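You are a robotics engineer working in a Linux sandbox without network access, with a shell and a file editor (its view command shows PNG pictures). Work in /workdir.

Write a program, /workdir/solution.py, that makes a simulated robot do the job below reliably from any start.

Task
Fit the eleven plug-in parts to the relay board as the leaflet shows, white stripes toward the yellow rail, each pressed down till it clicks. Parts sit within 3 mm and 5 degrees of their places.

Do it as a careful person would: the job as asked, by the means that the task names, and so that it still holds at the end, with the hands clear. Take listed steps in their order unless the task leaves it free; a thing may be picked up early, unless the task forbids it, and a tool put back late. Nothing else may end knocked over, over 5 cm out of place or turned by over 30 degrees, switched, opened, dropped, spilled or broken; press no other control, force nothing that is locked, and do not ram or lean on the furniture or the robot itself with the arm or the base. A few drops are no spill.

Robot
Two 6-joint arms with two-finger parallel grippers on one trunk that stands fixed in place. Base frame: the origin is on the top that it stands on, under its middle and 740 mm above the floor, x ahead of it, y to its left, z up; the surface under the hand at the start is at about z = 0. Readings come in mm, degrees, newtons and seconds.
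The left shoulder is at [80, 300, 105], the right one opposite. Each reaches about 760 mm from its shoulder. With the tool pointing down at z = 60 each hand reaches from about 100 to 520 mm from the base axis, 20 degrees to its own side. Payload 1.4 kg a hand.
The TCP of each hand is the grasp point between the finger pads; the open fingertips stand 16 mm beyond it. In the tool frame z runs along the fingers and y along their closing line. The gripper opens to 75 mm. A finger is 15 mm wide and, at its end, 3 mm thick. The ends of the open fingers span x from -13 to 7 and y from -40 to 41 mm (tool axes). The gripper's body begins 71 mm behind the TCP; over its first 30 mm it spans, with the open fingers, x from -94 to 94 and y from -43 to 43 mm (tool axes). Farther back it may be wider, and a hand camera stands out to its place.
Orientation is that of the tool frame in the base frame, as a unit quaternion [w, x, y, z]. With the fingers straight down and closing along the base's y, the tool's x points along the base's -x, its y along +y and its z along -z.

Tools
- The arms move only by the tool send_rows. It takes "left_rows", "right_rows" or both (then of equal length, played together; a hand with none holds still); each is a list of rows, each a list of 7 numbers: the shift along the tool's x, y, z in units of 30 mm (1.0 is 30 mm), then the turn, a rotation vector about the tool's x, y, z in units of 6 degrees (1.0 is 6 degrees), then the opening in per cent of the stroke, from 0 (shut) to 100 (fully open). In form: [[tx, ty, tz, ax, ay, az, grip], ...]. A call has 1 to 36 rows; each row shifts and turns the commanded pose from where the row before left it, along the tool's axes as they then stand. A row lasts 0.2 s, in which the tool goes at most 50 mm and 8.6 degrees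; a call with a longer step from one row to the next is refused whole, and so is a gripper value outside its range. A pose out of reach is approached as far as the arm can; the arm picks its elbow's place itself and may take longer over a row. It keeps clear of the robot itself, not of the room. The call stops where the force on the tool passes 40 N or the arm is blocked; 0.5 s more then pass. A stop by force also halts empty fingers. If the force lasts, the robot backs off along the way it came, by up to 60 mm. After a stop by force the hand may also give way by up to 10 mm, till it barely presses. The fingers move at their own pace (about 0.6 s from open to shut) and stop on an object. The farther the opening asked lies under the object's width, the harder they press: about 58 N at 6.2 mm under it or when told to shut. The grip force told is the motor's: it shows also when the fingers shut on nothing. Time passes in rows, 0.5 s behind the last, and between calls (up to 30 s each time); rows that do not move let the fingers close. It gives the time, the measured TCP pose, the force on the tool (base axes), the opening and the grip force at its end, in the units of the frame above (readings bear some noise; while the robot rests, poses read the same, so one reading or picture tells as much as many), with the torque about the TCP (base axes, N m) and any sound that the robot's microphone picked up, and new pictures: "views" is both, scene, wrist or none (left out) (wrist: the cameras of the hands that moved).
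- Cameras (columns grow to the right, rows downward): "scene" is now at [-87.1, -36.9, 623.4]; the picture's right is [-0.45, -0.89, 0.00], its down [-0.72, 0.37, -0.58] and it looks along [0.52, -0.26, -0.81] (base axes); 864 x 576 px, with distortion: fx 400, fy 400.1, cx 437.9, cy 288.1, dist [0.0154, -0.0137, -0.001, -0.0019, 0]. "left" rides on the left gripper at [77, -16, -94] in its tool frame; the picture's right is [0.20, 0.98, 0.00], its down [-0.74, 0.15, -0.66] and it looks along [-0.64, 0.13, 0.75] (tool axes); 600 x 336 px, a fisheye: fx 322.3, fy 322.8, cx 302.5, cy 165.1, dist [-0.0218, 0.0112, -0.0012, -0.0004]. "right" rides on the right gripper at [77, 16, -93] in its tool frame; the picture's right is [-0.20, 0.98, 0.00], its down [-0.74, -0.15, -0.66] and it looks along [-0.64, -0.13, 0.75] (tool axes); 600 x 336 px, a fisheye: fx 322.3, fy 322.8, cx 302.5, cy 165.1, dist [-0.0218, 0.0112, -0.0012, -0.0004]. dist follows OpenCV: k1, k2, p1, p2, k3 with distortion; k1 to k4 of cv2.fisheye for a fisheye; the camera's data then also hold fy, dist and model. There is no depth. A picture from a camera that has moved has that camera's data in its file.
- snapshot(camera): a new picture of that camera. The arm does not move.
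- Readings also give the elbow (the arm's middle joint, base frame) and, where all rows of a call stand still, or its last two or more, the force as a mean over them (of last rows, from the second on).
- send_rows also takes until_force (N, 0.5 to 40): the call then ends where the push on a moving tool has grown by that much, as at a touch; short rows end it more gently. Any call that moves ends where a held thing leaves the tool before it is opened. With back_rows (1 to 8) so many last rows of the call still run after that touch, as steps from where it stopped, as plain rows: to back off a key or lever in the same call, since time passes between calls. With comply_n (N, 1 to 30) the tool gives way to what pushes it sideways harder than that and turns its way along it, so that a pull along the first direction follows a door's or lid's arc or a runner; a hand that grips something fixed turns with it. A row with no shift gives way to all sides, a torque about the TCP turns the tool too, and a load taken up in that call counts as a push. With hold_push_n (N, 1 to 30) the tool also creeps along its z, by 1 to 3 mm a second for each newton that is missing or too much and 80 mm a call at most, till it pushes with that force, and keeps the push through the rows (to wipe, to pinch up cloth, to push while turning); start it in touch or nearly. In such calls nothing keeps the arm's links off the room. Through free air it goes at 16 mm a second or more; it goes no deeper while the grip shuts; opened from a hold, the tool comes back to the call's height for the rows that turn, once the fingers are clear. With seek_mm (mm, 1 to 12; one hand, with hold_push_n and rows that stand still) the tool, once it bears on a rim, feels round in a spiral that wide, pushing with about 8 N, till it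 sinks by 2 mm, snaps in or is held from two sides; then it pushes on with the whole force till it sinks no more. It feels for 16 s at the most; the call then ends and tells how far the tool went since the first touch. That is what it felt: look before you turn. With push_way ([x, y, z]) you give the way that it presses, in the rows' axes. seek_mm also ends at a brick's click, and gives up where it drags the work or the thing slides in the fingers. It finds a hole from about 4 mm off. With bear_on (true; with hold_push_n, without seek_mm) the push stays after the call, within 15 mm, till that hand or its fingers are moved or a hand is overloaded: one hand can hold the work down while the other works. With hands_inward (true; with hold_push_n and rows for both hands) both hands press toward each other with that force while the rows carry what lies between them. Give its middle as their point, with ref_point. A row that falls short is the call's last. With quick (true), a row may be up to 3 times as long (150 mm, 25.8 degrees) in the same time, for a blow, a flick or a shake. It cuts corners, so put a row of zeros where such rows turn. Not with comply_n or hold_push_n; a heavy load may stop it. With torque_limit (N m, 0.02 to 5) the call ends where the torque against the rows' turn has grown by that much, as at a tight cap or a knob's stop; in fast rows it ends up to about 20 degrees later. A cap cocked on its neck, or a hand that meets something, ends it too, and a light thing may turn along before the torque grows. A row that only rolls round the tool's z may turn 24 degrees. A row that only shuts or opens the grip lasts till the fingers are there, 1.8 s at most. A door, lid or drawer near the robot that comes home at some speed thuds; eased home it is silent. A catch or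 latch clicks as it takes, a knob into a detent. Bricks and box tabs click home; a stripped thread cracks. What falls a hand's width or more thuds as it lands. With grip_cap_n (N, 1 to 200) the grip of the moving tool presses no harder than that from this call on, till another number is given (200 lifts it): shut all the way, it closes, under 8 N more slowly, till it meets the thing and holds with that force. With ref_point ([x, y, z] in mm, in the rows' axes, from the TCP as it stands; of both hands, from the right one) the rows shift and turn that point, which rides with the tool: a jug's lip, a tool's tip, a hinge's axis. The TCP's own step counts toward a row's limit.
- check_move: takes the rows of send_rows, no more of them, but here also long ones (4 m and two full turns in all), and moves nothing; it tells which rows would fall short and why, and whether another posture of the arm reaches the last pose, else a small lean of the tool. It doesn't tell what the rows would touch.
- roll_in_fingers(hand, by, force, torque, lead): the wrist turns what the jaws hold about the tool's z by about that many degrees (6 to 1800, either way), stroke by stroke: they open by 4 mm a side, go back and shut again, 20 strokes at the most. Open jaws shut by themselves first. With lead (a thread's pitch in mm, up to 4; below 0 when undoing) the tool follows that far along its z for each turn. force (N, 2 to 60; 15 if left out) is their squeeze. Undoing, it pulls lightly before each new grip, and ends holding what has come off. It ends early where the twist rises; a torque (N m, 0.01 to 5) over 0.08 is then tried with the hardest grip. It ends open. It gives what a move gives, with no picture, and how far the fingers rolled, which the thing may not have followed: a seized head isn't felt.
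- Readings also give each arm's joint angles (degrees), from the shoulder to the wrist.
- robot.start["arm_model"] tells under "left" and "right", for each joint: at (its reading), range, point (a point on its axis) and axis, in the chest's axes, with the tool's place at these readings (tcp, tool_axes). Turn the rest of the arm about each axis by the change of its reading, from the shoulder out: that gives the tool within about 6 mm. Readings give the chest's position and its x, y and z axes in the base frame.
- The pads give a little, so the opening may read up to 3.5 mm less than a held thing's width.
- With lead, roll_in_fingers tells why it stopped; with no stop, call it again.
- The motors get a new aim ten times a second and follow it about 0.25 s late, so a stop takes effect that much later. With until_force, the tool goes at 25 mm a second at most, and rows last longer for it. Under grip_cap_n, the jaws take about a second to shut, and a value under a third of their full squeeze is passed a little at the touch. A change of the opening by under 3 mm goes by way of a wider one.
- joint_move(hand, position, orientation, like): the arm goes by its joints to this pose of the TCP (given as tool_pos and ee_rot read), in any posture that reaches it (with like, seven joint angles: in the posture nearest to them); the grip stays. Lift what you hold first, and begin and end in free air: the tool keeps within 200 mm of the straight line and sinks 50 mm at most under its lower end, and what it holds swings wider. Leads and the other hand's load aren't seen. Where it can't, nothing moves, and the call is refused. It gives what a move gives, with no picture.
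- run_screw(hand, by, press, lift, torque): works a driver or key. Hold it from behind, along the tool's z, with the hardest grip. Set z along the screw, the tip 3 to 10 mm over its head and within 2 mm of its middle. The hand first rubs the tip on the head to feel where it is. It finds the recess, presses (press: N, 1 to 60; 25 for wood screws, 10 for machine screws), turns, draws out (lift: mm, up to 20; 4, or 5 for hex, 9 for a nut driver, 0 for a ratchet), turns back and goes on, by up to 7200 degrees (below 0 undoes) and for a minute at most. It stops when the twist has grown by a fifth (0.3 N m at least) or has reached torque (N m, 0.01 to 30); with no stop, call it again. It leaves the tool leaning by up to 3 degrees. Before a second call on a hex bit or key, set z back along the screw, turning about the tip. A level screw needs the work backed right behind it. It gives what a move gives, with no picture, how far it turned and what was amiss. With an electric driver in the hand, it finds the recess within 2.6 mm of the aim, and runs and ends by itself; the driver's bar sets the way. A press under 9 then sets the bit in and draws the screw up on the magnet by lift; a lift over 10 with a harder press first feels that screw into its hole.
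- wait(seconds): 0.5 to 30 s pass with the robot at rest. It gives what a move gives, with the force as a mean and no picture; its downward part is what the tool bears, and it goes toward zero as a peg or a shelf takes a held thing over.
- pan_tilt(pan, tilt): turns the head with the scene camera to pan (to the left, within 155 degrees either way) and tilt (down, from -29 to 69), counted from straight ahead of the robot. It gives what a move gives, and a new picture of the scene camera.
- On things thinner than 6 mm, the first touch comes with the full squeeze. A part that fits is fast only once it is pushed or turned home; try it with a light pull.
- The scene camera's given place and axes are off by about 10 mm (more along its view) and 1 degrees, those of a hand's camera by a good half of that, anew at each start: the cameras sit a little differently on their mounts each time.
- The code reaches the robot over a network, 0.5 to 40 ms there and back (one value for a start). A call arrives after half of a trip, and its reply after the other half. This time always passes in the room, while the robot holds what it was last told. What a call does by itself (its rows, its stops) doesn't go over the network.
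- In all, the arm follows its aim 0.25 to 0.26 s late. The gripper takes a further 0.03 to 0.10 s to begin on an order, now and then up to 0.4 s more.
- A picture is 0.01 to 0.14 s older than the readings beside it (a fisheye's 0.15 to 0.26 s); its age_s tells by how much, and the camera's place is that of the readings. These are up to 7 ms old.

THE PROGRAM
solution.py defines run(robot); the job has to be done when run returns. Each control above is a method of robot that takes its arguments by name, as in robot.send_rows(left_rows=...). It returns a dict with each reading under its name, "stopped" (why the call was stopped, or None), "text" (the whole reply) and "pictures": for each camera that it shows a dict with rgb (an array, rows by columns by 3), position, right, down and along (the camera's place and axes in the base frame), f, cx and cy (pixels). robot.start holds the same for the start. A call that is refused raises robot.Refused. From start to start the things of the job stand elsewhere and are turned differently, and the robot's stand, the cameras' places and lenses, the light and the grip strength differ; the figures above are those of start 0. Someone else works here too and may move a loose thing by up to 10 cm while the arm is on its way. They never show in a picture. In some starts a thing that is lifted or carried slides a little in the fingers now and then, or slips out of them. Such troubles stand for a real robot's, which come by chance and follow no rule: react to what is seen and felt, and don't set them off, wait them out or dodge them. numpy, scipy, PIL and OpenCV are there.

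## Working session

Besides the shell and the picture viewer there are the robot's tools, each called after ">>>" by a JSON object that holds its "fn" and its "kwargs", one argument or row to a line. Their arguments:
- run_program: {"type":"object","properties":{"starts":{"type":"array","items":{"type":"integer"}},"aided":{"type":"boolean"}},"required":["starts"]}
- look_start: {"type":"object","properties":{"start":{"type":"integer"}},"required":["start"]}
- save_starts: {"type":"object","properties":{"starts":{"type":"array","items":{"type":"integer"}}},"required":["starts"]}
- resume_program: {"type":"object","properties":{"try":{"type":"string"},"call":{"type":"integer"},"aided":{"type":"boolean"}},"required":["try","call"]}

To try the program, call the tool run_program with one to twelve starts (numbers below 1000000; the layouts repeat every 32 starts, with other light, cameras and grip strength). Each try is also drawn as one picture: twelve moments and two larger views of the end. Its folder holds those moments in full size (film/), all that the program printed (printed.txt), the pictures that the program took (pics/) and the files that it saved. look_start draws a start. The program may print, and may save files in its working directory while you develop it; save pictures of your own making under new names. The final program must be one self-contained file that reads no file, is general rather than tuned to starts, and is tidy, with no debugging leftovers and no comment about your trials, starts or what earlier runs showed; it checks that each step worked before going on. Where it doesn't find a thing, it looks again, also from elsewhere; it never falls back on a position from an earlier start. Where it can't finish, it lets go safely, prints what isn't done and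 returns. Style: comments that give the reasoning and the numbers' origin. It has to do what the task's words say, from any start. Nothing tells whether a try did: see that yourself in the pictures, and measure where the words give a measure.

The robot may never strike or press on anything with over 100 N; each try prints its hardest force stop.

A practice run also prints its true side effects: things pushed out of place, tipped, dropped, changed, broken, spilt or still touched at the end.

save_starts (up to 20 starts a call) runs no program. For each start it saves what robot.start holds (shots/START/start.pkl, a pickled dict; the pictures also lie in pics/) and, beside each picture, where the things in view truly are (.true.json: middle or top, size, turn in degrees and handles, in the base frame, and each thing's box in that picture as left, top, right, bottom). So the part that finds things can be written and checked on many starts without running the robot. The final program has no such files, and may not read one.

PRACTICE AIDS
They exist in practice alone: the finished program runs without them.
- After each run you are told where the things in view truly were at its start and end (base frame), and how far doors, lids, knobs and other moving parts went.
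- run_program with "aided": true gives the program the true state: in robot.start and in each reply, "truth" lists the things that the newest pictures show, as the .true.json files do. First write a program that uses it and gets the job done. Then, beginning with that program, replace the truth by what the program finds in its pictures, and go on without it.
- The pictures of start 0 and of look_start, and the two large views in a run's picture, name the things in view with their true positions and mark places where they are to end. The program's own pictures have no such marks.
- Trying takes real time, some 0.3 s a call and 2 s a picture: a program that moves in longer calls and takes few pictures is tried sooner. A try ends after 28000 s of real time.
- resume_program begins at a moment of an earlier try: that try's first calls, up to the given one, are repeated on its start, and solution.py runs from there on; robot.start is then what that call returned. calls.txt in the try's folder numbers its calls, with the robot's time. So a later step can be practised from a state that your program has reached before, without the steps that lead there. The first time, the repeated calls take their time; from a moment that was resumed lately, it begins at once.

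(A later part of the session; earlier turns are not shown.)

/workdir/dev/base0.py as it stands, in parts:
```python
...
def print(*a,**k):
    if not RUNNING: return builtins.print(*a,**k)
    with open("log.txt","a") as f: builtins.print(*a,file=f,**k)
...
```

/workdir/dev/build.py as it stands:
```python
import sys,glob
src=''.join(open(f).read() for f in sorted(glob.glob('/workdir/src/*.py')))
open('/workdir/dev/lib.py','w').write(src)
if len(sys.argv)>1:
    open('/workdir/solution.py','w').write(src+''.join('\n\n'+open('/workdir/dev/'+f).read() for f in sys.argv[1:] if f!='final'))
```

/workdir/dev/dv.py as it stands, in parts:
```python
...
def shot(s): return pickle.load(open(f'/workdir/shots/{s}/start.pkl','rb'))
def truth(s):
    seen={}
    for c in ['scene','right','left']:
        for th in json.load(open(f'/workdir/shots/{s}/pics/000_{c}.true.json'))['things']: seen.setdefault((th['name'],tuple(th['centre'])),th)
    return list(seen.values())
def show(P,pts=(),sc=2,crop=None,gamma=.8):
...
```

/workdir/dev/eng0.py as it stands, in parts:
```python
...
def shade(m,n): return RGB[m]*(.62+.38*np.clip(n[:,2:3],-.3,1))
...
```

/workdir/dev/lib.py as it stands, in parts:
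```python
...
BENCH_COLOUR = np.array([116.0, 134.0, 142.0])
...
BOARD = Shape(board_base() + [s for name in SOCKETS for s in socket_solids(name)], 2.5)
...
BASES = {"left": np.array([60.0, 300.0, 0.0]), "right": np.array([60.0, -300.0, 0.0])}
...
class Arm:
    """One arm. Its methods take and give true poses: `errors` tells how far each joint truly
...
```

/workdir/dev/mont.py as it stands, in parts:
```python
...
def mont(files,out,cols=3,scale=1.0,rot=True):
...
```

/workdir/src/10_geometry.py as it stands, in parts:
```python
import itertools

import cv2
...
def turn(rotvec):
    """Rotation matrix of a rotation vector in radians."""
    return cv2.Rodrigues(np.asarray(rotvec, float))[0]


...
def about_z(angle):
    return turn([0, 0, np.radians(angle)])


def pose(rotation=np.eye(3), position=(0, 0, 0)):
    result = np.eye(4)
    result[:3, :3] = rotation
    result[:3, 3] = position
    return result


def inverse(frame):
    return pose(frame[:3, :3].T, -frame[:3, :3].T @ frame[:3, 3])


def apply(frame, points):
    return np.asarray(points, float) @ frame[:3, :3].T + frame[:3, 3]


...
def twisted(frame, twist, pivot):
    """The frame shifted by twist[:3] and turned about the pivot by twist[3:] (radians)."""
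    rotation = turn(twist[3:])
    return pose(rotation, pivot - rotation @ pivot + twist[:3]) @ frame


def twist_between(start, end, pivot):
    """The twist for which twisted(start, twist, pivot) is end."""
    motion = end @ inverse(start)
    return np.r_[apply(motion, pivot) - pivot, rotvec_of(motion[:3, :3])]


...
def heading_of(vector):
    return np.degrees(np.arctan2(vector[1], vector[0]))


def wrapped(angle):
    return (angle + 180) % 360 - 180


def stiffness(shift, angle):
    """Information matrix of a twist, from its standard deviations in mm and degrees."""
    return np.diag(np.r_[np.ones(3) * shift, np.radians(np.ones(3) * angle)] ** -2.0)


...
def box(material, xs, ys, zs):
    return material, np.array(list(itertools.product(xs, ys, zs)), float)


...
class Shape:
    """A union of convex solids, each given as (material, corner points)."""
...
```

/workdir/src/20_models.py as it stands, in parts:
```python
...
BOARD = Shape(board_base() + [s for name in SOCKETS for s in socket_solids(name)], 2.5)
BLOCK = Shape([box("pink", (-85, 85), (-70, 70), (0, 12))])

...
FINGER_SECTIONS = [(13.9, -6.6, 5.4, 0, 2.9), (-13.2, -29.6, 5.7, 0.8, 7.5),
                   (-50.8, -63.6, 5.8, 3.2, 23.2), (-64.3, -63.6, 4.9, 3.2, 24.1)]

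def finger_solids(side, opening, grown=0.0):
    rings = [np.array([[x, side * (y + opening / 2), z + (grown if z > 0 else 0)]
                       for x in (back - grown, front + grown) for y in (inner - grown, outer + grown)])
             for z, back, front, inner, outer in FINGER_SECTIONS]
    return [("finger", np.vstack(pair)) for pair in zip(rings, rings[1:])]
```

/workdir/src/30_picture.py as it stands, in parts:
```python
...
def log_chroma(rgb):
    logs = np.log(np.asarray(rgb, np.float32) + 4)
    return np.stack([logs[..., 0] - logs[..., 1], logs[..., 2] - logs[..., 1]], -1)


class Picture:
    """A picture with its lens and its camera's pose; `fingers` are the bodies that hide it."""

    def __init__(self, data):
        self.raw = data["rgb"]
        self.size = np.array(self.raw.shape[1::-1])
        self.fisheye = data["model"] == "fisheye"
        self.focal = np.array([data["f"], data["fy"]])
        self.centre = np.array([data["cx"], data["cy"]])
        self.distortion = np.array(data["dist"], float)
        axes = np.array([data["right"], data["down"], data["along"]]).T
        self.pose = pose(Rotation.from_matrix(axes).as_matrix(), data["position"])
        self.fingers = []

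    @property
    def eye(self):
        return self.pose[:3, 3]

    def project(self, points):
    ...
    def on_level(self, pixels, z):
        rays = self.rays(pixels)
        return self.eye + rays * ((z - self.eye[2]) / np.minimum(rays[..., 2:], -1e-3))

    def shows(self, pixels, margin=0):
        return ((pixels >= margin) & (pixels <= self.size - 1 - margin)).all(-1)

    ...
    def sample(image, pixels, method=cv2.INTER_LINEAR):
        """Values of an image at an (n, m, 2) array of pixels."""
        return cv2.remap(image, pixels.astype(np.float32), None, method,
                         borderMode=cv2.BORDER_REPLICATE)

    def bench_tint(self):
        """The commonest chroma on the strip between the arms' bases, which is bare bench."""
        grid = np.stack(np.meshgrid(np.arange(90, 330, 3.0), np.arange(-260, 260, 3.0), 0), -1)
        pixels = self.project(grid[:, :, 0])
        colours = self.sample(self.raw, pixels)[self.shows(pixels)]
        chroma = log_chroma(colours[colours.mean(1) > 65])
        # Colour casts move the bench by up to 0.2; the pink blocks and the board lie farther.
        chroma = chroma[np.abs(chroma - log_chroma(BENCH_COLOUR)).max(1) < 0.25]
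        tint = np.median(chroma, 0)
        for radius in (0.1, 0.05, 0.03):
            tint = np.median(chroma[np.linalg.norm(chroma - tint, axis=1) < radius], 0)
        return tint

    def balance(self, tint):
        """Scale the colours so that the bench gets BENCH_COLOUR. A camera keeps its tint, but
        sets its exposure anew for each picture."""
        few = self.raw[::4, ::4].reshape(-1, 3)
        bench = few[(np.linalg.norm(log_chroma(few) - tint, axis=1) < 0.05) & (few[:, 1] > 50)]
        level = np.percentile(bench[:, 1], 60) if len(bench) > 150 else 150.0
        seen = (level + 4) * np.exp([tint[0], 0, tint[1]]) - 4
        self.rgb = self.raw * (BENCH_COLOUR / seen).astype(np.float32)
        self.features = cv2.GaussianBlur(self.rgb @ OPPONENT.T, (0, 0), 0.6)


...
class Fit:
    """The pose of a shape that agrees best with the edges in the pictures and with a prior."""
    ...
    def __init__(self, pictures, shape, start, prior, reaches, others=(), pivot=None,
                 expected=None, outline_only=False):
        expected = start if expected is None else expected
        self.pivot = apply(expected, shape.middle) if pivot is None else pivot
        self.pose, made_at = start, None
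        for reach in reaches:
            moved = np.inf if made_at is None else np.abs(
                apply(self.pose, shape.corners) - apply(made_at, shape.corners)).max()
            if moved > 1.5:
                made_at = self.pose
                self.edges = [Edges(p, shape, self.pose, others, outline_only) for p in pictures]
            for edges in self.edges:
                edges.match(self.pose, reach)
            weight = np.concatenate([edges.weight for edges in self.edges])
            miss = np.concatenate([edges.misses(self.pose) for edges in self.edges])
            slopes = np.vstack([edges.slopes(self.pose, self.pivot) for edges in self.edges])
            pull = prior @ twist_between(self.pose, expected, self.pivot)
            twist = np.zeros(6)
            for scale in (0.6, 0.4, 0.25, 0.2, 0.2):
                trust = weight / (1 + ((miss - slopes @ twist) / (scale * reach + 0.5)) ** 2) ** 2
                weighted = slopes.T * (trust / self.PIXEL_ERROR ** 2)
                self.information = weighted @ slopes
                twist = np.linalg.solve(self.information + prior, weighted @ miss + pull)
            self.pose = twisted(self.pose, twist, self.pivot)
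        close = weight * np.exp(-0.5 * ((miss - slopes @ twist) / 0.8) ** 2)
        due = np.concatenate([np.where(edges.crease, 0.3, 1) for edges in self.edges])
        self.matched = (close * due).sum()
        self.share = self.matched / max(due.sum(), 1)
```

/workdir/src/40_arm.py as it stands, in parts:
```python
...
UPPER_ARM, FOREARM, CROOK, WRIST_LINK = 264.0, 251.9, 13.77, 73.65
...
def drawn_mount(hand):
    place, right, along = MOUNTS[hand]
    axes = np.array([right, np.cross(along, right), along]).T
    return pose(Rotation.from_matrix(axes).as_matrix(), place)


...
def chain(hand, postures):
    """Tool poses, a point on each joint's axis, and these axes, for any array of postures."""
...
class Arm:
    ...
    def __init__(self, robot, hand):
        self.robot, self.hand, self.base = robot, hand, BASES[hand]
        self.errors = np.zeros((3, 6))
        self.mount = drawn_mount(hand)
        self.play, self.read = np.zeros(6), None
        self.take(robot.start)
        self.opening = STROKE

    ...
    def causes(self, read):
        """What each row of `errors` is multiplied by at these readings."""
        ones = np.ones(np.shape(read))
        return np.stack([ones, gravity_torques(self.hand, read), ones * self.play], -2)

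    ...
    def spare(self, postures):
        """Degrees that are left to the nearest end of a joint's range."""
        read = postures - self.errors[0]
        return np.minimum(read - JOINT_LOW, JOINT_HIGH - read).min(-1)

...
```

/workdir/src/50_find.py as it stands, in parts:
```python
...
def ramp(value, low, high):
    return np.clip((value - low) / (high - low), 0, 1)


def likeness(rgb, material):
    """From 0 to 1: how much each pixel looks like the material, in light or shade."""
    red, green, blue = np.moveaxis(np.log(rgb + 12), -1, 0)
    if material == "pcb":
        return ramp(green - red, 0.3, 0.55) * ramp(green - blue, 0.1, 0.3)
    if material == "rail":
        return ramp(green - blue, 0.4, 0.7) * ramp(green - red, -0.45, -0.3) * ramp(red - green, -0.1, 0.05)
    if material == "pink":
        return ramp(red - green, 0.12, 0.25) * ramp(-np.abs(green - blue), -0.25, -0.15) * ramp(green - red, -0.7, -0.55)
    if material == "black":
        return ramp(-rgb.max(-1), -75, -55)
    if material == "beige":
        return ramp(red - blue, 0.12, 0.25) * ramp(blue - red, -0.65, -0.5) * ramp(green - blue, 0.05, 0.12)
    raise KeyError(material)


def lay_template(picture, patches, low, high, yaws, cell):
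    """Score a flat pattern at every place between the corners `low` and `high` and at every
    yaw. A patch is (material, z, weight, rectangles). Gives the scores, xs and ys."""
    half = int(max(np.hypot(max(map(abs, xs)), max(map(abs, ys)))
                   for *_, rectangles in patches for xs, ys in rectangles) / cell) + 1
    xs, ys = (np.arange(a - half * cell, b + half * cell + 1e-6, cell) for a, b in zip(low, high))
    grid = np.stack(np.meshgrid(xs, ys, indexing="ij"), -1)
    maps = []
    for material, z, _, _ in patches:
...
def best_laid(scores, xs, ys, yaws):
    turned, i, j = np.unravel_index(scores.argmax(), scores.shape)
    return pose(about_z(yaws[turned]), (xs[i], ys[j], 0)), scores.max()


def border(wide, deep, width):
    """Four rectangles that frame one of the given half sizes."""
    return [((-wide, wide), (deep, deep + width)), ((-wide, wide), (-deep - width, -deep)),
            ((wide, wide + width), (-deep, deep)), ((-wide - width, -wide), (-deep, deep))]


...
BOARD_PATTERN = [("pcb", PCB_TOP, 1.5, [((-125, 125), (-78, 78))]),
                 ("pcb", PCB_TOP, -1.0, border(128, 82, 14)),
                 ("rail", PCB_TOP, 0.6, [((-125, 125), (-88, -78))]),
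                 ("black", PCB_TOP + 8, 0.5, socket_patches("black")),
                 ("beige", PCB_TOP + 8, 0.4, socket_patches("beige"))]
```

View /workdir/tmp/m.png

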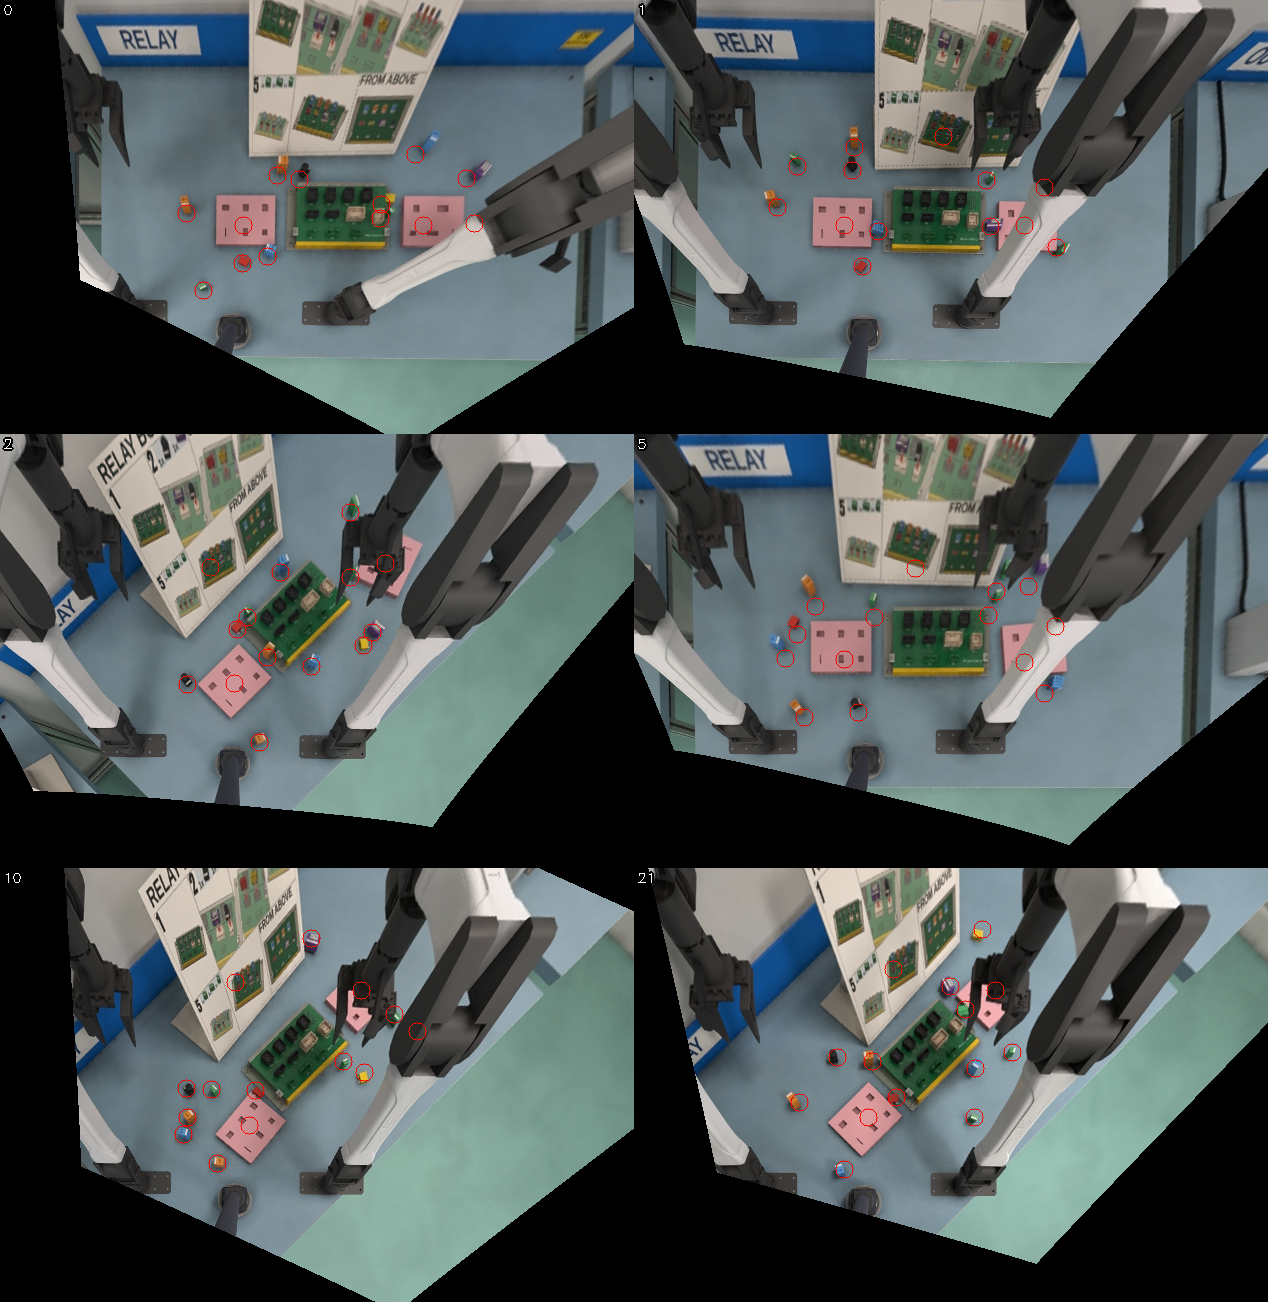

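```bash
cd /workdir; export OMP_NUM_THREADS=1; cat > src/44_survey.py <<'E'

# ------------------------------------------------------------------------ calibration

class Thing:
    """Something whose pose is known. `resting` things stand flat, at their present height."""

    def __init__(self, kind, shape, frame, resting=True):
        self.kind, self.shape, self.pose, self.resting = kind, shape, frame, resting
        self.first_pose = frame

    @property
    def middle(self):
        return apply(self.pose, self.shape.middle)

    @property
    def body(self):
        return self.shape, self.pose

    def prior(self, shift, angle, height, tilt):
        """Stiffness of the pose; `height` and `tilt` count for a resting thing only."""
        if self.resting:
            return stiffness([shift, shift, height], [tilt, tilt, angle])
        return stiffness(shift, angle)


def lever(arm_length):
    """Turns a twist about one point into the twist about a point this far from it."""
    matrix = np.eye(6)
    matrix[:3, 3:] = np.cross(np.eye(3), arm_length).T
    return matrix


class Survey:
    """Finds the joints' errors, the cameras' true mounts and the things' poses that together
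    explain all pictures best (least squares). It gets better with every thing looked at."""

    # Spread of the joints' offsets (degrees), give (degrees per N m) and play (degrees).
    JOINT_SPREAD = np.array([[2.5] * 6, [1e-3, 0.1, 0.15, 0.3, 0.3, 1e-3], [0.1] * 6])
    # What is left unexplained in a camera's pose, in mm and degrees.
    UNEXPLAINED = np.linalg.inv(stiffness(0.4, 0.1))

    def __init__(self, arms):
        self.arms, self.sightings = arms, []
        # For each camera: the twist of its mount, in its own axes.
        self.mounts = {name: np.zeros(6) for name in ("left", "right", "scene")}

    def mount(self, camera):
        drawn = drawn_mount(camera) if camera in self.arms else np.eye(4)
        return drawn @ pose(turn(self.mounts[camera][3:]), self.mounts[camera][:3])

    def place(self, picture):
        """Give a picture the pose that the calibration now tells for it."""
        if picture.camera not in self.arms:
            picture.pose = picture.told @ self.mount("scene")
            return
        posture = picture.read + (self.arms[picture.camera].errors * picture.causes).sum(0)
        picture.tool, picture.joints, picture.axes = chain(picture.camera, posture)
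        picture.pose = picture.tool @ self.mount(picture.camera)
        picture.fingers = [(picture.finger_shape, picture.tool)]

    def add(self, picture, fit, thing=None):
        """Note a fit in one picture, in the camera's axes. Without a thing it is of the fingers."""
        axes = np.kron(np.eye(2), picture.pose[:3, :3])
        information, pull = axes.T @ fit.information @ axes, axes.T @ fit.pull
        pivot = apply(inverse(picture.pose), fit.pivot)
        spread = lever(pivot) @ self.UNEXPLAINED @ lever(pivot).T
        softening = np.linalg.inv(np.eye(6) + information @ spread)
        self.sightings.append((picture, thing, inverse(picture.pose) @ fit.pose, pivot,
                               softening @ information, softening @ pull))

    def solve(self, rounds=2):
        things = list(dict.fromkeys(thing for _, thing, *_ in self.sightings if thing))
        mount_at = {name: 6 * i for i, name in enumerate(self.mounts)}
        arm_at = {name: 18 + 18 * i for i, name in enumerate(self.arms)}
        thing_at = {thing: 54 + 6 * i for i, thing in enumerate(things)}
        # The task gives the cameras' errors: 10 mm and 1 degree, about half that on a hand.
        priors = np.concatenate(
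            [np.diag(stiffness(4, 0.5))] * 2 + [np.diag(stiffness([10, 10, 20], 1))]
            + [self.JOINT_SPREAD.ravel() ** -2] * 2
            + [np.diag(thing.prior(100, 30, 0.2, 0.2)) for thing in things])
        for _ in range(rounds):
            now = np.concatenate(
                [*self.mounts.values()] + [arm.errors.ravel() for arm in self.arms.values()]
                + [twist_between(t.first_pose, t.pose, t.middle) for t in things])
            matrix, vector = np.diag(priors), -priors * now
            self.strains = []
            for picture, thing, relative, pivot, information, pull in self.sightings:
                self.place(picture)
                columns = [mount_at[picture.camera] + np.arange(6)]
                slopes = [-lever(pivot)]
                if thing:
                    to_camera = np.kron(np.eye(2), picture.pose[:3, :3].T)
                    point = apply(picture.pose, pivot)
                    columns.append(thing_at[thing] + np.arange(6))
                    slopes.append(to_camera @ lever(point - thing.middle))
                    if picture.camera in self.arms:
                        swings = np.c_[np.cross(picture.axes, point - picture.joints), picture.axes]
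                        columns.append(arm_at[picture.camera] + np.arange(18))
                        slopes += [-to_camera @ np.radians(swings.T) * cause for cause in picture.causes]
                predicted = inverse(picture.pose) @ (thing.pose if thing else picture.tool)
                miss = twist_between(predicted, relative, pivot)
                columns, slopes = np.concatenate(columns), np.hstack(slopes)
                # A fit that has gone wrong disagrees with all the others, and is weighed down.
                self.strains.append(miss @ information @ miss)
                trust = 1 / (1 + self.strains[-1] / 40) if picture.weighed else 1
                matrix[np.ix_(columns, columns)] += trust * slopes.T @ information @ slopes
                vector[columns] += trust * slopes.T @ (information @ miss + pull)
            step = np.linalg.solve(matrix, vector)
            for name, at in mount_at.items():
                self.mounts[name] = self.mounts[name] + step[at:at + 6]
            for name, at in arm_at.items():
                self.arms[name].errors = self.arms[name].errors + step[at:at + 18].reshape(3, 6)
            for thing, at in thing_at.items():
                thing.pose = twisted(thing.pose, step[at:at + 6], thing.middle)
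        for picture, *_ in self.sightings:
            picture.weighed = True
            self.place(picture)
E
cat > src/46_room.py <<'E'

# ------------------------------------------------------------------- keeping clear

def finger_spheres(opening):
    """Rows of x, y, z, radius in the tool frame that fill both fingers."""
    sections = np.array(FINGER_SECTIONS[::-1])
    spheres = []
    for z in (FINGERTIP - 1.5, 10, 5, -1, -8, -16, -26, -37, -50, -62):
        back, front, inner, outer = (np.interp(z, sections[:, 0], c) for c in sections.T[1:])
        radius = (outer - inner) / 2
        count = max(3, int((front - back) / (2 * radius + 1)) + 1)
        spheres += [(x, side * (opening + inner + outer) / 2, z, radius) for side in (-1, 1)
                    for x in np.linspace(back + radius, front - radius, count)]
    return np.array(spheres)


def palm_spheres(hand):
    """The gripper's rail plate and motor, and the camera on its rod."""
    side = -1 if hand == "left" else 1
    plate = [(x, y, -79, 10) for x in np.linspace(-84, -4, 5) for y in np.linspace(-35, 35, 5)]
    motor = [(-44, 0, z, 36) for z in (-112, -140, -168)] + [(-84, 0, -100, 18)]
    rod = [(-20 + 100 * s, side * 18 * s, -125 + 12 * s, 8) for s in np.linspace(0.2, 0.9, 5)]
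    return np.array(plate + motor + rod + [(88, side * 18, -107, 19)], float)


def shape_spheres(shape, frame):
    """Points on a part's edges, to stand for it while it is carried."""
    ticks = [np.linspace(a, b, 5) for a, b in zip(shape.low, shape.high)]
    grid = np.array(list(itertools.product(*ticks)))
    rim = grid[((grid == shape.low) | (grid == shape.high)).sum(1) >= 2]
    nearest = np.linalg.norm(rim[:, None] - shape.corners, axis=2).argmin(1)
    points = np.where(shape.distance(rim)[:, None] < 0.5, rim, shape.corners[nearest])
    points = np.unique(apply(frame, points).round(2), axis=0)
    return np.c_[points, np.zeros(len(points))]


def link_spheres(joints):
    """Centres and radii of spheres along the upper arm, the forearm and the wrist."""
    shares = np.array([0.3, 0.5, 0.7, 0.85, 1])[:, None]
    centres = [joints[..., i:i + 1, :] * (1 - shares) + joints[..., i + 1:i + 2, :] * shares
               for i in (1, 2)] + [joints[..., 4:5, :]]
    return np.concatenate(centres, -2), np.array([38] * 4 + [50] + [42] * 5 + [45.0])


class Block:
    """An obstacle: a box, swollen by a radius and by the doubt about its place."""

    def __init__(self, frame, low, high, swell=0.0):
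        self.axes, self.swell = frame[:3, :3], swell
        self.middle = apply(frame, (np.array(low) + high) / 2)
        self.half = (np.array(high) - low) / 2

    def distance(self, points):
        beyond = np.abs((points - self.middle) @ self.axes) - self.half
        outside = np.sqrt((np.maximum(beyond, 0) ** 2).sum(-1))
        return outside + np.minimum(beyond.max(-1), 0) - self.swell


def post(x, y, radius, top):
    return Block(pose(position=(x, y, 0)), (0, 0, -100), (0, 0, top - radius), radius)


def gaps(blocks, centres, radii, most):
    """For each row of spheres, the smallest gap to a block; gaps over `most` read as `most`."""
    result = np.full(len(centres), float(most))
    if len(centres):
        middles = centres.mean(1)
        reach = (np.linalg.norm(centres[0] - middles[0], axis=1) + radii).max() + most
        for block in blocks:
            near = np.flatnonzero(block.distance(middles) < reach)
            if len(near):
                result[near] = np.minimum(result[near], (block.distance(centres[near]) - radii).min(1))
    return result


def carried(tools, spheres):
    return spheres[:, :3] @ np.swapaxes(tools[..., :3, :3], -1, -2) + tools[..., None, :3, 3]


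class Room:
    """What one arm has to keep clear of: the bench, the given blocks, and the arm itself."""

    # The fingertips may come close to things, as they are where the camera is most exact; the
    # rest of the hand and the arm keep this much more distance.
    PALM_MARGIN, ARM_MARGIN, FAR = 3.0, 10.0, 30.0

    def __init__(self, arm, blocks):
        self.arm, self.blocks = arm, blocks
        self.palm = palm_spheres(arm.hand)
        self.own_base = post(*arm.base[:2], 48, 165)

    def gap(self, tools, spheres, bench=True):
        centres = carried(tools, spheres)
        result = gaps(self.blocks + [self.own_base], centres, spheres[:, 3], self.FAR)
        return np.minimum(result, (centres[..., 2] - spheres[:, 3]).min(1)) if bench else result

    def clearance(self, postures, opening, load=None):
        """The smallest gap in each posture; `load` are the spheres of a part in the fingers."""
        tools, joints, _ = chain(self.arm.hand, postures)
        fingers = finger_spheres(opening)
        result = self.gap(tools, fingers if load is None else np.vstack([fingers, load]))
        palm = carried(tools, self.palm)
        upper = (joints[:, 2] - joints[:, 1])[:, None]
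        offsets = palm - joints[:, None, 1]
        share = np.clip((offsets * upper).sum(-1, keepdims=True) / UPPER_ARM ** 2, 0, 1)
        own = (np.linalg.norm(offsets - share * upper, axis=-1) - 38 - self.palm[:, 3]).min(1)
        result = np.minimum(result, np.minimum(self.gap(tools, self.palm), own) - self.PALM_MARGIN)
        links, radii = link_spheres(joints)
        for block in self.blocks:
            if block.middle[2] + np.abs(block.axes[2]) @ block.half + block.swell > 40:
                result = np.minimum(result, (block.distance(links) - radii).min(1) - self.ARM_MARGIN)
        return result

    def route(self, start, goal, opening, load=None, margin=14.0):
        """Postures to swing through from start to goal, or None. Near its ends the way may be
        as tight as the ends are. The stations tried are the ends, raised and drawn back."""
        stations = [start, goal]
        for end in (start, goal):
            drawn_back = np.r_[end[0], -15, 100, 60, 0, end[5]]
            stations += [end - [0, lift, 0, 0, 0, 0] for lift in (5, 12, 25)]
            stations += [(end + drawn_back) / 2 - [0, 8, 0, 0, 0, 0], drawn_back,
                         drawn_back * [1, 1, 1, 1, 1, 0]]
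        stations = np.array(stations)
        at_stations = self.clearance(stations, opening, load)
        tcps = chain(self.arm.hand, stations)[0][:, :3, 3]
        lengths = np.linalg.norm((stations[:, None] - stations) * [1, 1, 1, 0.5, 0.5, 0.3], axis=2) + 4

        def is_free(i, j):
            count = int(lengths[i, j] / 1.5) + 2
            postures = np.linspace(stations[i], stations[j], count)
            places = chain(self.arm.hand, postures)[0][:, :3, 3]
            gone = np.linalg.norm(places[:, None] - tcps[:2], axis=2)
            wanted = np.minimum((at_stations[:2] - 1 + 0.15 * gone).min(1), margin)
            return (self.clearance(postures, opening, load) >= wanted).all()

        queue, done = [(0.0, [0])], set()
        while queue:
            length, way = heapq.heappop(queue)
            if way[-1] in done or (len(way) > 1 and not is_free(*way[-2:])):
                continue
            if way[-1] == 1:
                return list(stations[way[1:]])
            done.add(way[-1])
            for station in set(range(len(stations))) - done:
                if station == 1 or self.arm.spare(stations[station]) > 2:
                    heapq.heappush(queue, (length + lengths[way[-1], station], way + [station]))
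        return None
E
python3 - <<'E'
import re
p='/workdir/src/10_geometry.py';s=open(p).read();s=s.replace("import itertools\n","import heapq\nimport itertools\n");open(p,'w').write(s)
p='/workdir/src/40_arm.py';s=open(p).read();s=s.replace("        self.mount = drawn_mount(hand)\n","");open(p,'w').write(s)
p='/workdir/src/20_models.py';s=open(p).read()
s=s.replace("def finger_solids","FINGERTIP = 16.0\n\n\ndef finger_solids").replace("24.1)]\n\n\nFINGERTIP","24.1)]\nFINGERTIP")
s=s.replace('BLOCK = Shape([box("pink", (-85, 85), (-70, 70), (0, 12))])','''KITTING_BLOCK = Shape([box("pink", (-85, 85), (-70, 70), (0, 12))])
LEAFLET = Shape([("paper", np.array([[x, y, z] for x in (-210, 210)
                                     for y, z in ((-96.5, 0), (96.5, 0), (27, 265))]))], 4)''')
open(p,'w').write(s)
p='/workdir/src/30_picture.py';s=open(p).read()
s=s.replace('''    def __init__(self, data):
        self.raw = data["rgb"]''','''    def __init__(self, data, arm=None):
        self.raw = data["rgb"]''')
s=s.replace('''        self.pose = pose(Rotation.from_matrix(axes).as_matrix(), data["position"])
        self.fingers = []
''','''        self.pose = self.told = pose(Rotation.from_matrix(axes).as_matrix(), data["position"])
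        self.camera, self.fingers, self.weighed = "scene", [], False
        if arm:
            self.camera, self.read, self.causes = arm.hand, arm.read, arm.causes(arm.read)
            self.finger_shape = finger_shape(round(arm.width, 1))
''')
s=s.replace('''        close = weight * np.exp''','''        self.pull = weighted @ (miss - slopes @ twist)
        close = weight * np.exp''')
open(p,'w').write(s)
p='/workdir/src/20_models.py';s=open(p).read()
i=s.index('def finger_solids')
s=s[:i]+'''@functools.lru_cache(None)
def finger_shape(opening):
    solids = []
    for side in (-1, 1):
        rings = [[[x, side * (y + opening / 2), z] for x in (back, front) for y in (inner, outer)]
                 for z, back, front, inner, outer in FINGER_SECTIONS]
        solids += [("finger", np.vstack(pair)) for pair in zip(rings, rings[1:])]
    return Shape(solids)
'''
open(p,'w').write(s)
p='/workdir/src/10_geometry.py';s=open(p).read();s=s.replace("import heapq\n","import functools\nimport heapq\n");open(p,'w').write(s)
E
python3 dev/build.py; cat > tmp/a.py <<'E'
import sys;sys.path.insert(0,'/workdir/dev')
from dv import *
B=pickle.load(open('tmp/boards.pkl','rb'));ims=[]
for s in(2,10,29,24):
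    t=[t for t in truth(s) if t['name']=='leaflet'][0];print(t,heading_of(B[s][:,0]))
    P=Picture(shot(s)['pictures']['scene']);P.balance(P.bench_tint())
    yaw=heading_of(B[s][:,0]);y=t['yaw'];y+=90*round(wrapped(yaw-y)/90)
    T=pose(about_z(y),[*t['centre'][:2],0])
    ims.append(show(P,[P.project(apply(T,LEAFLET.edge_points))],1.5)[:560,:900])
mont(ims,'tmp/m.png',2)
E
python3 tmp/a.py
```

```text
{'name': 'leaflet', 'centre': [599.0, 69.0, 133.0], 'size': [420.0, 193.0, 265.0], 'yaw': -43.0, 'tilt': 0, 'foot_top_z': [0.0, 265.0], 'box': [256, 65, 466, 287]} -45.42947275091
{'name': 'leaflet', 'centre': [656.0, -7.0, 133.0], 'size': [420.0, 193.0, 265.0], 'yaw': -39.0, 'tilt': 0, 'foot_top_z': [0.0, 265.0], 'box': [111, -8, 358, 265]} -45.16695500387806
{'name': 'leaflet', 'centre': [646.0, -33.0, 133.0], 'size': [420.0, 193.0, 265.0], 'yaw': -34.0, 'tilt': 0, 'foot_top_z': [0.0, 265.0], 'box': [367, 71, 524, 283]} -45.345987653148676
{'name': 'leaflet', 'centre': [530.0, 71.0, 133.0], 'size': [420.0, 193.0, 265.0], 'yaw': -52.0, 'tilt': 0, 'foot_top_z': [0.0, 265.0], 'box': [144, 45, 432, 319]} -44.507355387349705
```

View /workdir/tmp/m.png

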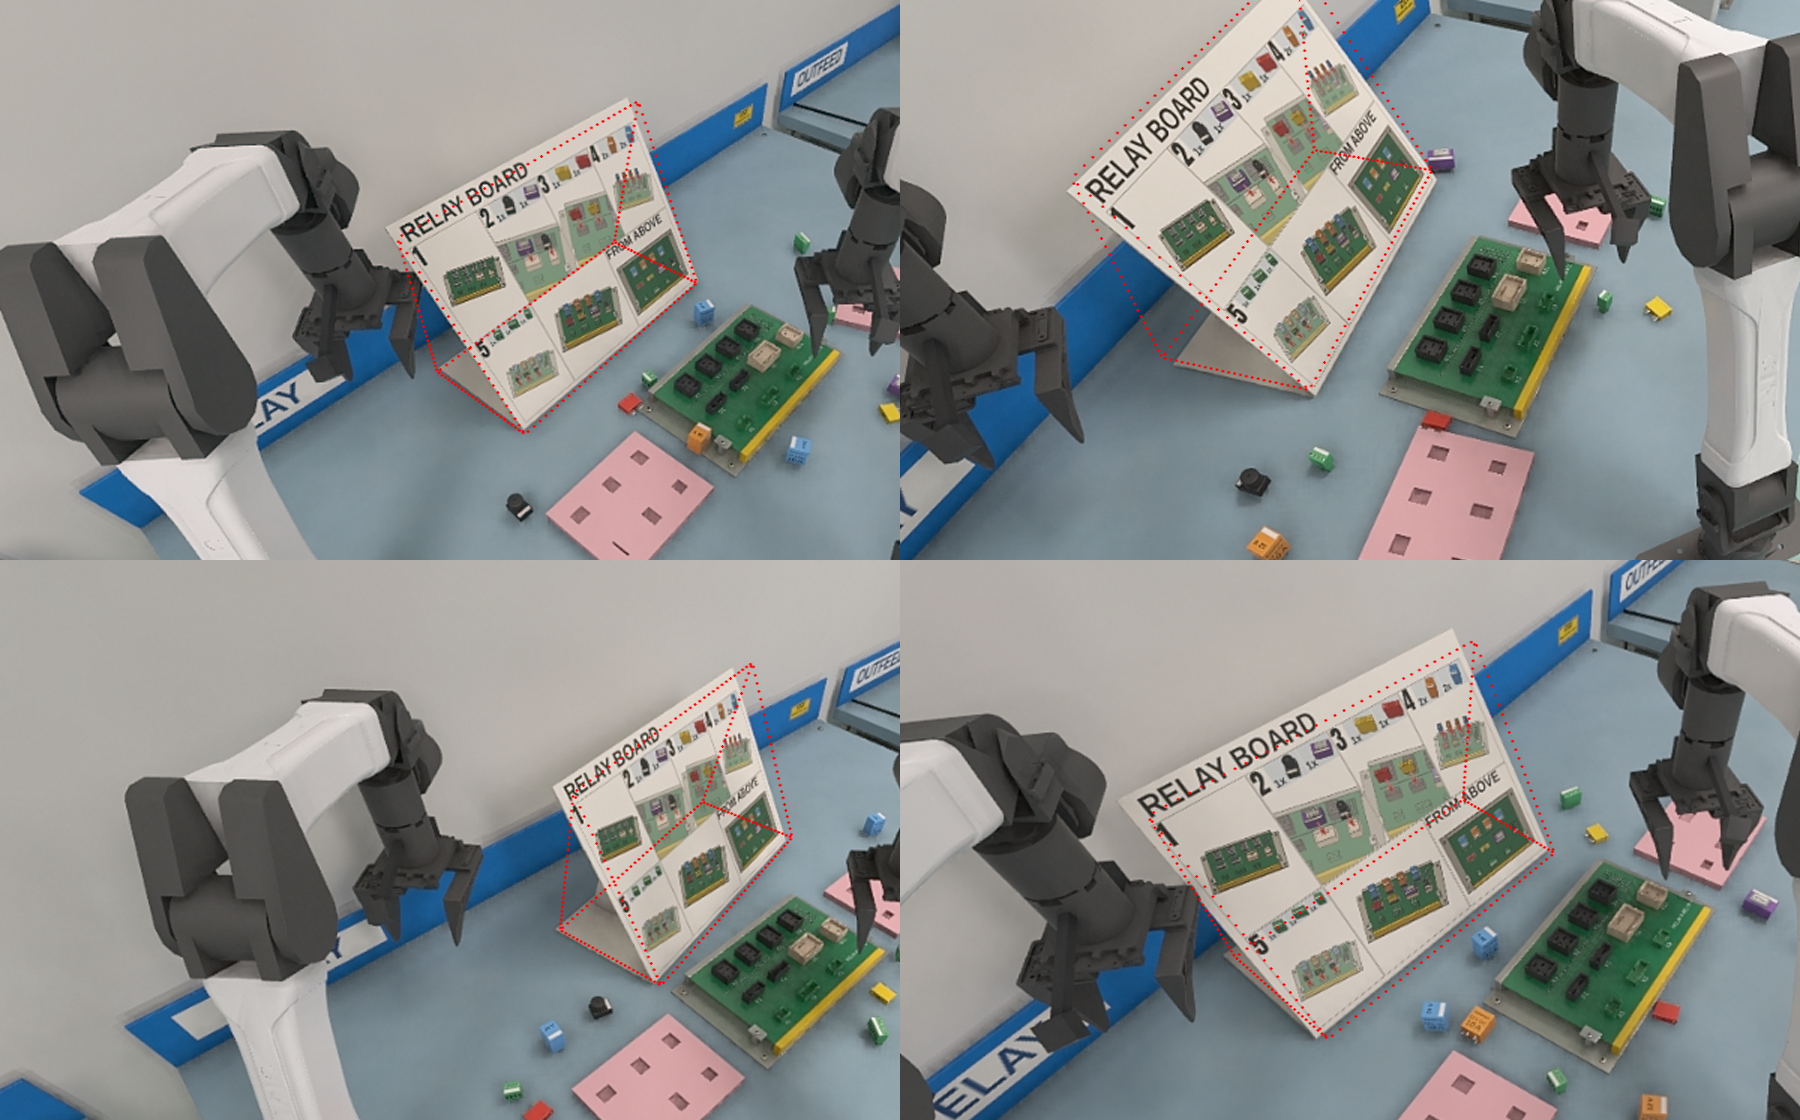

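```bash
cd /workdir; export OMP_NUM_THREADS=1; python3 - <<'E'
p='/workdir/src/30_picture.py';s=open(p).read()
a=s.index('    def bench_tint');b=s.index('    def balance')
s=s[:a]+'''    def bench_tint(self, points):
        """The commonest chroma at these points, most of which are on bare bench."""
        pixels = self.project(points[:, None])
        colours = self.sample(self.raw, pixels)[self.shows(pixels)]
        chroma = log_chroma(colours[colours.mean(1) > 65])
        # Colour casts move the bench by up to 0.2; the pink blocks and the board lie farther.
        chroma = chroma[np.abs(chroma - log_chroma(BENCH_COLOUR)).max(1) < 0.25]
        if len(chroma) < 30:
            return None
        tint = np.median(chroma, 0)
        for radius in (0.1, 0.05, 0.03):
            distance = np.linalg.norm(chroma - tint, axis=1)
            tint = np.median(chroma[distance <= max(radius, distance.min())], 0)
        return tint

'''+s[b:]
open(p,'w').write(s)
p='/workdir/src/50_find.py';s=open(p).read()
a=s.index('def likeness');b=s.index('def lay_template')
s=s[:a]+'''def band(value, low, high, soft):
    return ramp(np.minimum(value - low, high - value), -soft, soft)


def likeness(rgb, material):
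    """From 0 to 1: how much each pixel looks like the material, in light or shade."""
    red, green, blue = np.moveaxis(np.log(np.maximum(rgb, 0) + 12), -1, 0)
    if material == "black":
        return ramp(-rgb.max(-1), -75, -55)
    # Ranges of log(red / green) and log(blue / green), and the least green value.
    reds, blues, darkest = {
        "pcb": ((-3, -0.42), (-3, -0.2), 0), "rail": ((-0.03, 0.38), (-3, -0.55), 0),
        "pink": ((0.18, 0.62), (-0.2, 0.2), 50), "beige": ((0.02, 0.35), (-0.4, -0.09), 40),
        "bench": ((-0.21, -0.07), (-0.02, 0.13), 60), "paper": ((-0.04, 0.12), (-0.2, 0.0), 100),
        "sign": ((-3, -0.6), (0.25, 3), 0)}[material]
    return (band(red - green, *reds, 0.03) * band(blue - green, *blues, 0.03)
            * ramp(rgb[..., 1], darkest - 15, darkest + 15))


'''+s[b:]
s=s.rstrip()+'''
# The leaflet's card leans back by 0.47 mm for each mm of height.
LEAFLET_PATTERN = [("paper", 8, 1.0, [((-210, 210), (-98, -88))]),
                   ("bench", 0, 0.6, [((-210, 210), (-122, -102))]),
                   ("paper", 0, -1.0, [((-210, 210), (-122, -102))]),
                   ("paper", 30, 0.4, [((-210, -190), (-95, -70)), ((190, 210), (-95, -70))]),
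                   ("paper", 30, -0.4, [((-235, -215), (-100, -80)), ((215, 235), (-100, -80))])]
BLOCK_PATTERN = [("pink", 12, 1.0, [((-85, 85), (-70, 70))]), ("pink", 12, -0.6, border(88, 73, 10))]


def find_pattern(picture, pattern, middle, reach, yaws):
    """Where the pattern fits best within `reach` of a point: coarsely first, then finely."""
    frame, _ = best_laid(*lay_template(picture, pattern, middle[:2] - reach, middle[:2] + reach, yaws, 8), yaws)
    near, yaws = frame[:2, 3], heading_of(frame[:, 0]) + np.arange(-4, 4.1, 1)
    return best_laid(*lay_template(picture, pattern, near - 12, near + 12, yaws, 3), yaws)


def wall_distance(picture, board):
    """How far behind the board's middle the blue strip at the foot of the wall stands, or None."""
    rows, columns = np.nonzero(likeness(picture.rgb[::2, ::2], "sign") > 0.9)
    depths = apply(inverse(board), picture.on_level(2.0 * np.c_[columns, rows], 0))[:, 1] if len(rows) else rows
    counts, limits = np.histogram(depths, np.arange(150, 800, 5))
    # A blue relay gives a few dozen such pixels, the strip hundreds, over 100 mm of depth.
    strip = np.flatnonzero((np.convolve(counts > 3, np.ones(12), "valid") == 12))
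    return limits[strip[0]] if len(strip) else None
'''
open(p,'w').write(s)
E
python3 dev/build.py; cat > tmp/a.py <<'E'
import sys;sys.path.insert(0,'/workdir/dev')
from dv import *
strip=np.array([(x,y,0.) for x in range(90,330,4) for y in range(-260,260,4)])
for s in range(32):
    t0=time.time()
    class R:start=shot(s)
    arms={h:Arm(R,h) for h in BASES};S=Survey(arms)
    P=Picture(shot(s)['pictures']['scene']);P.balance(P.bench_tint(strip))
    T,sc=find_pattern(P,BOARD_PATTERN,np.array([350,-100.]),400,np.arange(-180,180,7.5))
    f=Fit([P],BOARD,T,stiffness(25,2),(5,4,3,2,2))
    board=Thing('board',BOARD,T);S.add(P,f,board);S.solve(3)
    yaw=heading_of(board.pose[:,0])
    L,sl=find_pattern(P,LEAFLET_PATTERN,apply(board.pose,[0,270,0]),200,yaw+np.arange(-25,26,5))
    t=[t for t in truth(s) if t['name']=='leaflet'][0]
    w=wall_distance(P,board.pose)
    bl=[]
    for t2 in truth(s):
        if t2['name']=='kitting block':
            K,sk=find_pattern(P,BLOCK_PATTERN,np.array(t2['centre']),100,np.arange(0,180,7.5));bl+=[K[:2,3]-t2['centre'][:2],round(sk,2)]
    print(s,'%.2f %.2f'%(sc,f.share),board.pose[:2,3].round(),'%.1f'%yaw,'leaf %.2f'%sl,(L[:2,3]-t['centre'][:2])@L[:2,:2],'%.1f'%wrapped(heading_of(L[:,0])-t['yaw']),'wall',w,*bl,'%.1fs'%(time.time()-t0))
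E
python3 tmp/a.py
```

```text
Traceback (most recent call last):
  File "/workdir/tmp/a.py", line 14, in <module>
    t=[t for t in truth(s) if t['name']=='leaflet'][0]
      ~~~~~~~~~~~~~~~~~~~~~~~~~~~~~~~~~~~~~~~~~~~~~^^^
IndexError: list index out of range
```

```bash
cd /workdir; export OMP_NUM_THREADS=1; sed -i "s/t=\[t for t in truth(s) if t\['name'\]=='leaflet'\]\[0\]/t=([t for t in truth(s) if t['name']=='leaflet']+[dict(centre=L[:3,3],yaw=0)])[0]/" tmp/a.py; python3 tmp/a.py
```

```text
0 1.76 0.71 [ 331. -301.] -90.5 leaf 1.72 [0. 0.] -89.5 wall 440 [-12.   6.] 0.76 [-4. -1.] 0.85 0.6s
1 1.86 0.68 [ 335. -201.] -90.8 leaf 1.46 [ 6.75 -2.23] -0.8 wall 440 [-7.  4.] 0.18 [ 1. -4.] 0.85 0.6s
2 1.79 0.74 [ 445. -183.] -45.7 leaf 1.76 [-6.82  5.61] -1.7 wall 430 [-17.   9.] 0.24 [-4.  7.] 0.87 0.6s
3 1.65 0.70 [ 441. -169.] -44.2 leaf 1.76 [-24.19   7.99] 0.8 wall 435 [-55.  47.] 0.21 [-12.  15.] 0.87 0.6s
4 1.72 0.72 [ 377. -187.] -45.2 leaf 1.71 [-6.54  0.12] -0.2 wall 435 [-14.   9.] 0.5 [-1.  1.] 0.87 0.6s
5 1.67 0.71 [ 353. -195.] -89.8 leaf 1.75 [-4.79 17.48] 0.2 wall 440 [41. 90.] 0.16 [12.  1.] 0.86 0.7s
6 1.75 0.75 [ 379. -121.] -45.8 leaf 1.71 [4.88 0.92] -0.8 wall 440 [-9. -2.] 0.7 [ 1. -1.] 0.87 0.6s
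7 1.73 0.70 [ 339. -186.] -88.8 leaf 1.79 [0. 0.] -90.8 wall 440 [ 7. 20.] 0.84 [-4. 12.] 0.86 0.7s
8 1.59 0.70 [ 444. -189.] -45.3 leaf 1.65 [-10.19  -2.16] -1.3 wall 435 [-55.  33.] 0.15 [-7. -1.] 0.88 0.6s
9 1.83 0.69 [ 345. -209.] -90.5 leaf 1.55 [12.91  8.73] -1.5 wall 435 [ 1. -4.] 0.18 [ 10. -12.] 0.86 0.6s
10 1.64 0.76 [ 441. -189.] -45.2 leaf 1.73 [-8.95 -6.39] -0.2 wall 435 [-72.  40.] 0.18 [-9. -1.] 0.86 0.5s
11 1.81 0.66 [ 339. -197.] -89.5 leaf 1.41 [-4.75  6.1 ] 0.5 wall 435 [1. 9.] 0.06 [-2.  1.] 0.86 0.5s
12 1.83 0.70 [ 348. -190.] -88.7 leaf 1.72 [0. 0.] -81.7 wall 440 [14. 14.] 0.74 [4. 7.] 0.85 0.4s
13 1.81 0.69 [ 349. -202.] -89.9 leaf 1.55 [ 3.32 13.25] 0.1 wall 440 [9. 4.] 0.21 [10. -4.] 0.87 0.4s
14 1.83 0.69 [ 334. -199.] -90.8 leaf 1.74 [0. 0.] -88.8 wall 435 [-2. -1.] 0.86 [-9.  7.] 0.87 0.4s
15 1.71 0.73 [ 456. -177.] -44.5 leaf 1.75 [-12.69  12.26] 0.5 wall 430 [-36.  54.] 0.23 [4. 7.] 0.87 0.4s
16 1.76 0.83 [ 449. -173.] -44.0 leaf 1.77 [-15.38   7.55] 1.0 wall None [-7. 12.] 0.86 0.4s
17 1.82 0.70 [ 338. -186.] -89.1 leaf 1.68 [-16.49   4.38] 1.9 wall 435 [ 4. 20.] 0.19 [-4. 12.] 0.85 0.4s
18 1.67 0.75 [ 442. -196.] -46.1 leaf 1.73 [  4.67 -10.03] -1.1 wall 435 [-57.  14.] 0.17 [-4. -4.] 0.86 0.4s
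19 1.63 0.76 [ 447. -183.] -45.2 leaf 1.61 [-3.52  5.9 ] -0.2 wall 435 [-69.  52.] 0.12 [-4.  7.] 0.86 0.4s
20 1.68 0.73 [ 452. -178.] -44.5 leaf 1.72 [-15.54   9.25] 0.5 wall 435 [-46.  60.] 0.22 [-1.  9.] 0.87 0.5s
21 1.66 0.76 [ 441. -181.] -44.9 leaf 1.74 [-11.55   2.22] 0.1 wall 435 [-56.  34.] 0.21 [-12.   7.] 0.86 0.5s
22 1.77 0.75 [ 438. -187.] -45.4 leaf 1.78 [-6.71 -5.02] 0.6 wall 435 [-12.   1.] 0.85 0.4s
23 1.79 0.75 [ 353. -191.] -88.6 leaf 1.78 [0. 0.] -98.6 wall 440 [20. 15.] 0.85 [7. 7.] 0.85 0.4s
24 1.75 0.71 [ 369. -180.] -44.6 leaf 1.78 [-12.96  -0.41] 0.4 wall 435 [-20.  17.] 0.45 [-12.   4.] 0.87 0.4s
25 1.71 0.70 [ 445. -173.] -44.9 leaf 1.73 [-14.08   9.82] 0.1 wall 435 [-50.  39.] 0.27 [-7. 15.] 0.88 0.4s
26 1.71 0.73 [ 381. -190.] -45.3 leaf 1.76 [2.22 0.87] -0.3 wall 435 [-9.  4.] 0.38 [ 1. -1.] 0.86 0.4s
27 1.73 0.71 [ 392. -237.] -45.9 leaf 1.69 [ -8.4  -24.84] -1.9 wall 435 [-64.  32.] 0.16 [-20. -12.] 0.87 0.4s
28 1.71 0.75 [ 377. -106.] -44.6 leaf 1.78 [-11.46  10.08] 0.4 wall 435 [-7. 15.] 0.66 [-4.  9.] 0.87 0.4s
29 1.66 0.74 [ 455. -182.] -45.2 leaf 1.70 [-0.92 10.58] -0.2 wall 435 [-44.  33.] 0.21 [4. 7.] 0.87 0.4s
30 1.72 0.74 [ 462. -189.] -45.1 leaf 1.70 [ 6.39 11.85] -0.1 wall 435 [-34.  23.] 0.22 [12. -1.] 0.87 0.4s
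31 1.72 0.72 [ 389. -247.] -44.5 leaf 1.48 [-13.17  18.39] 1.5 wall 435 [ 4. 17.] 0.17 [10.  9.] 0.85 0.4s
```

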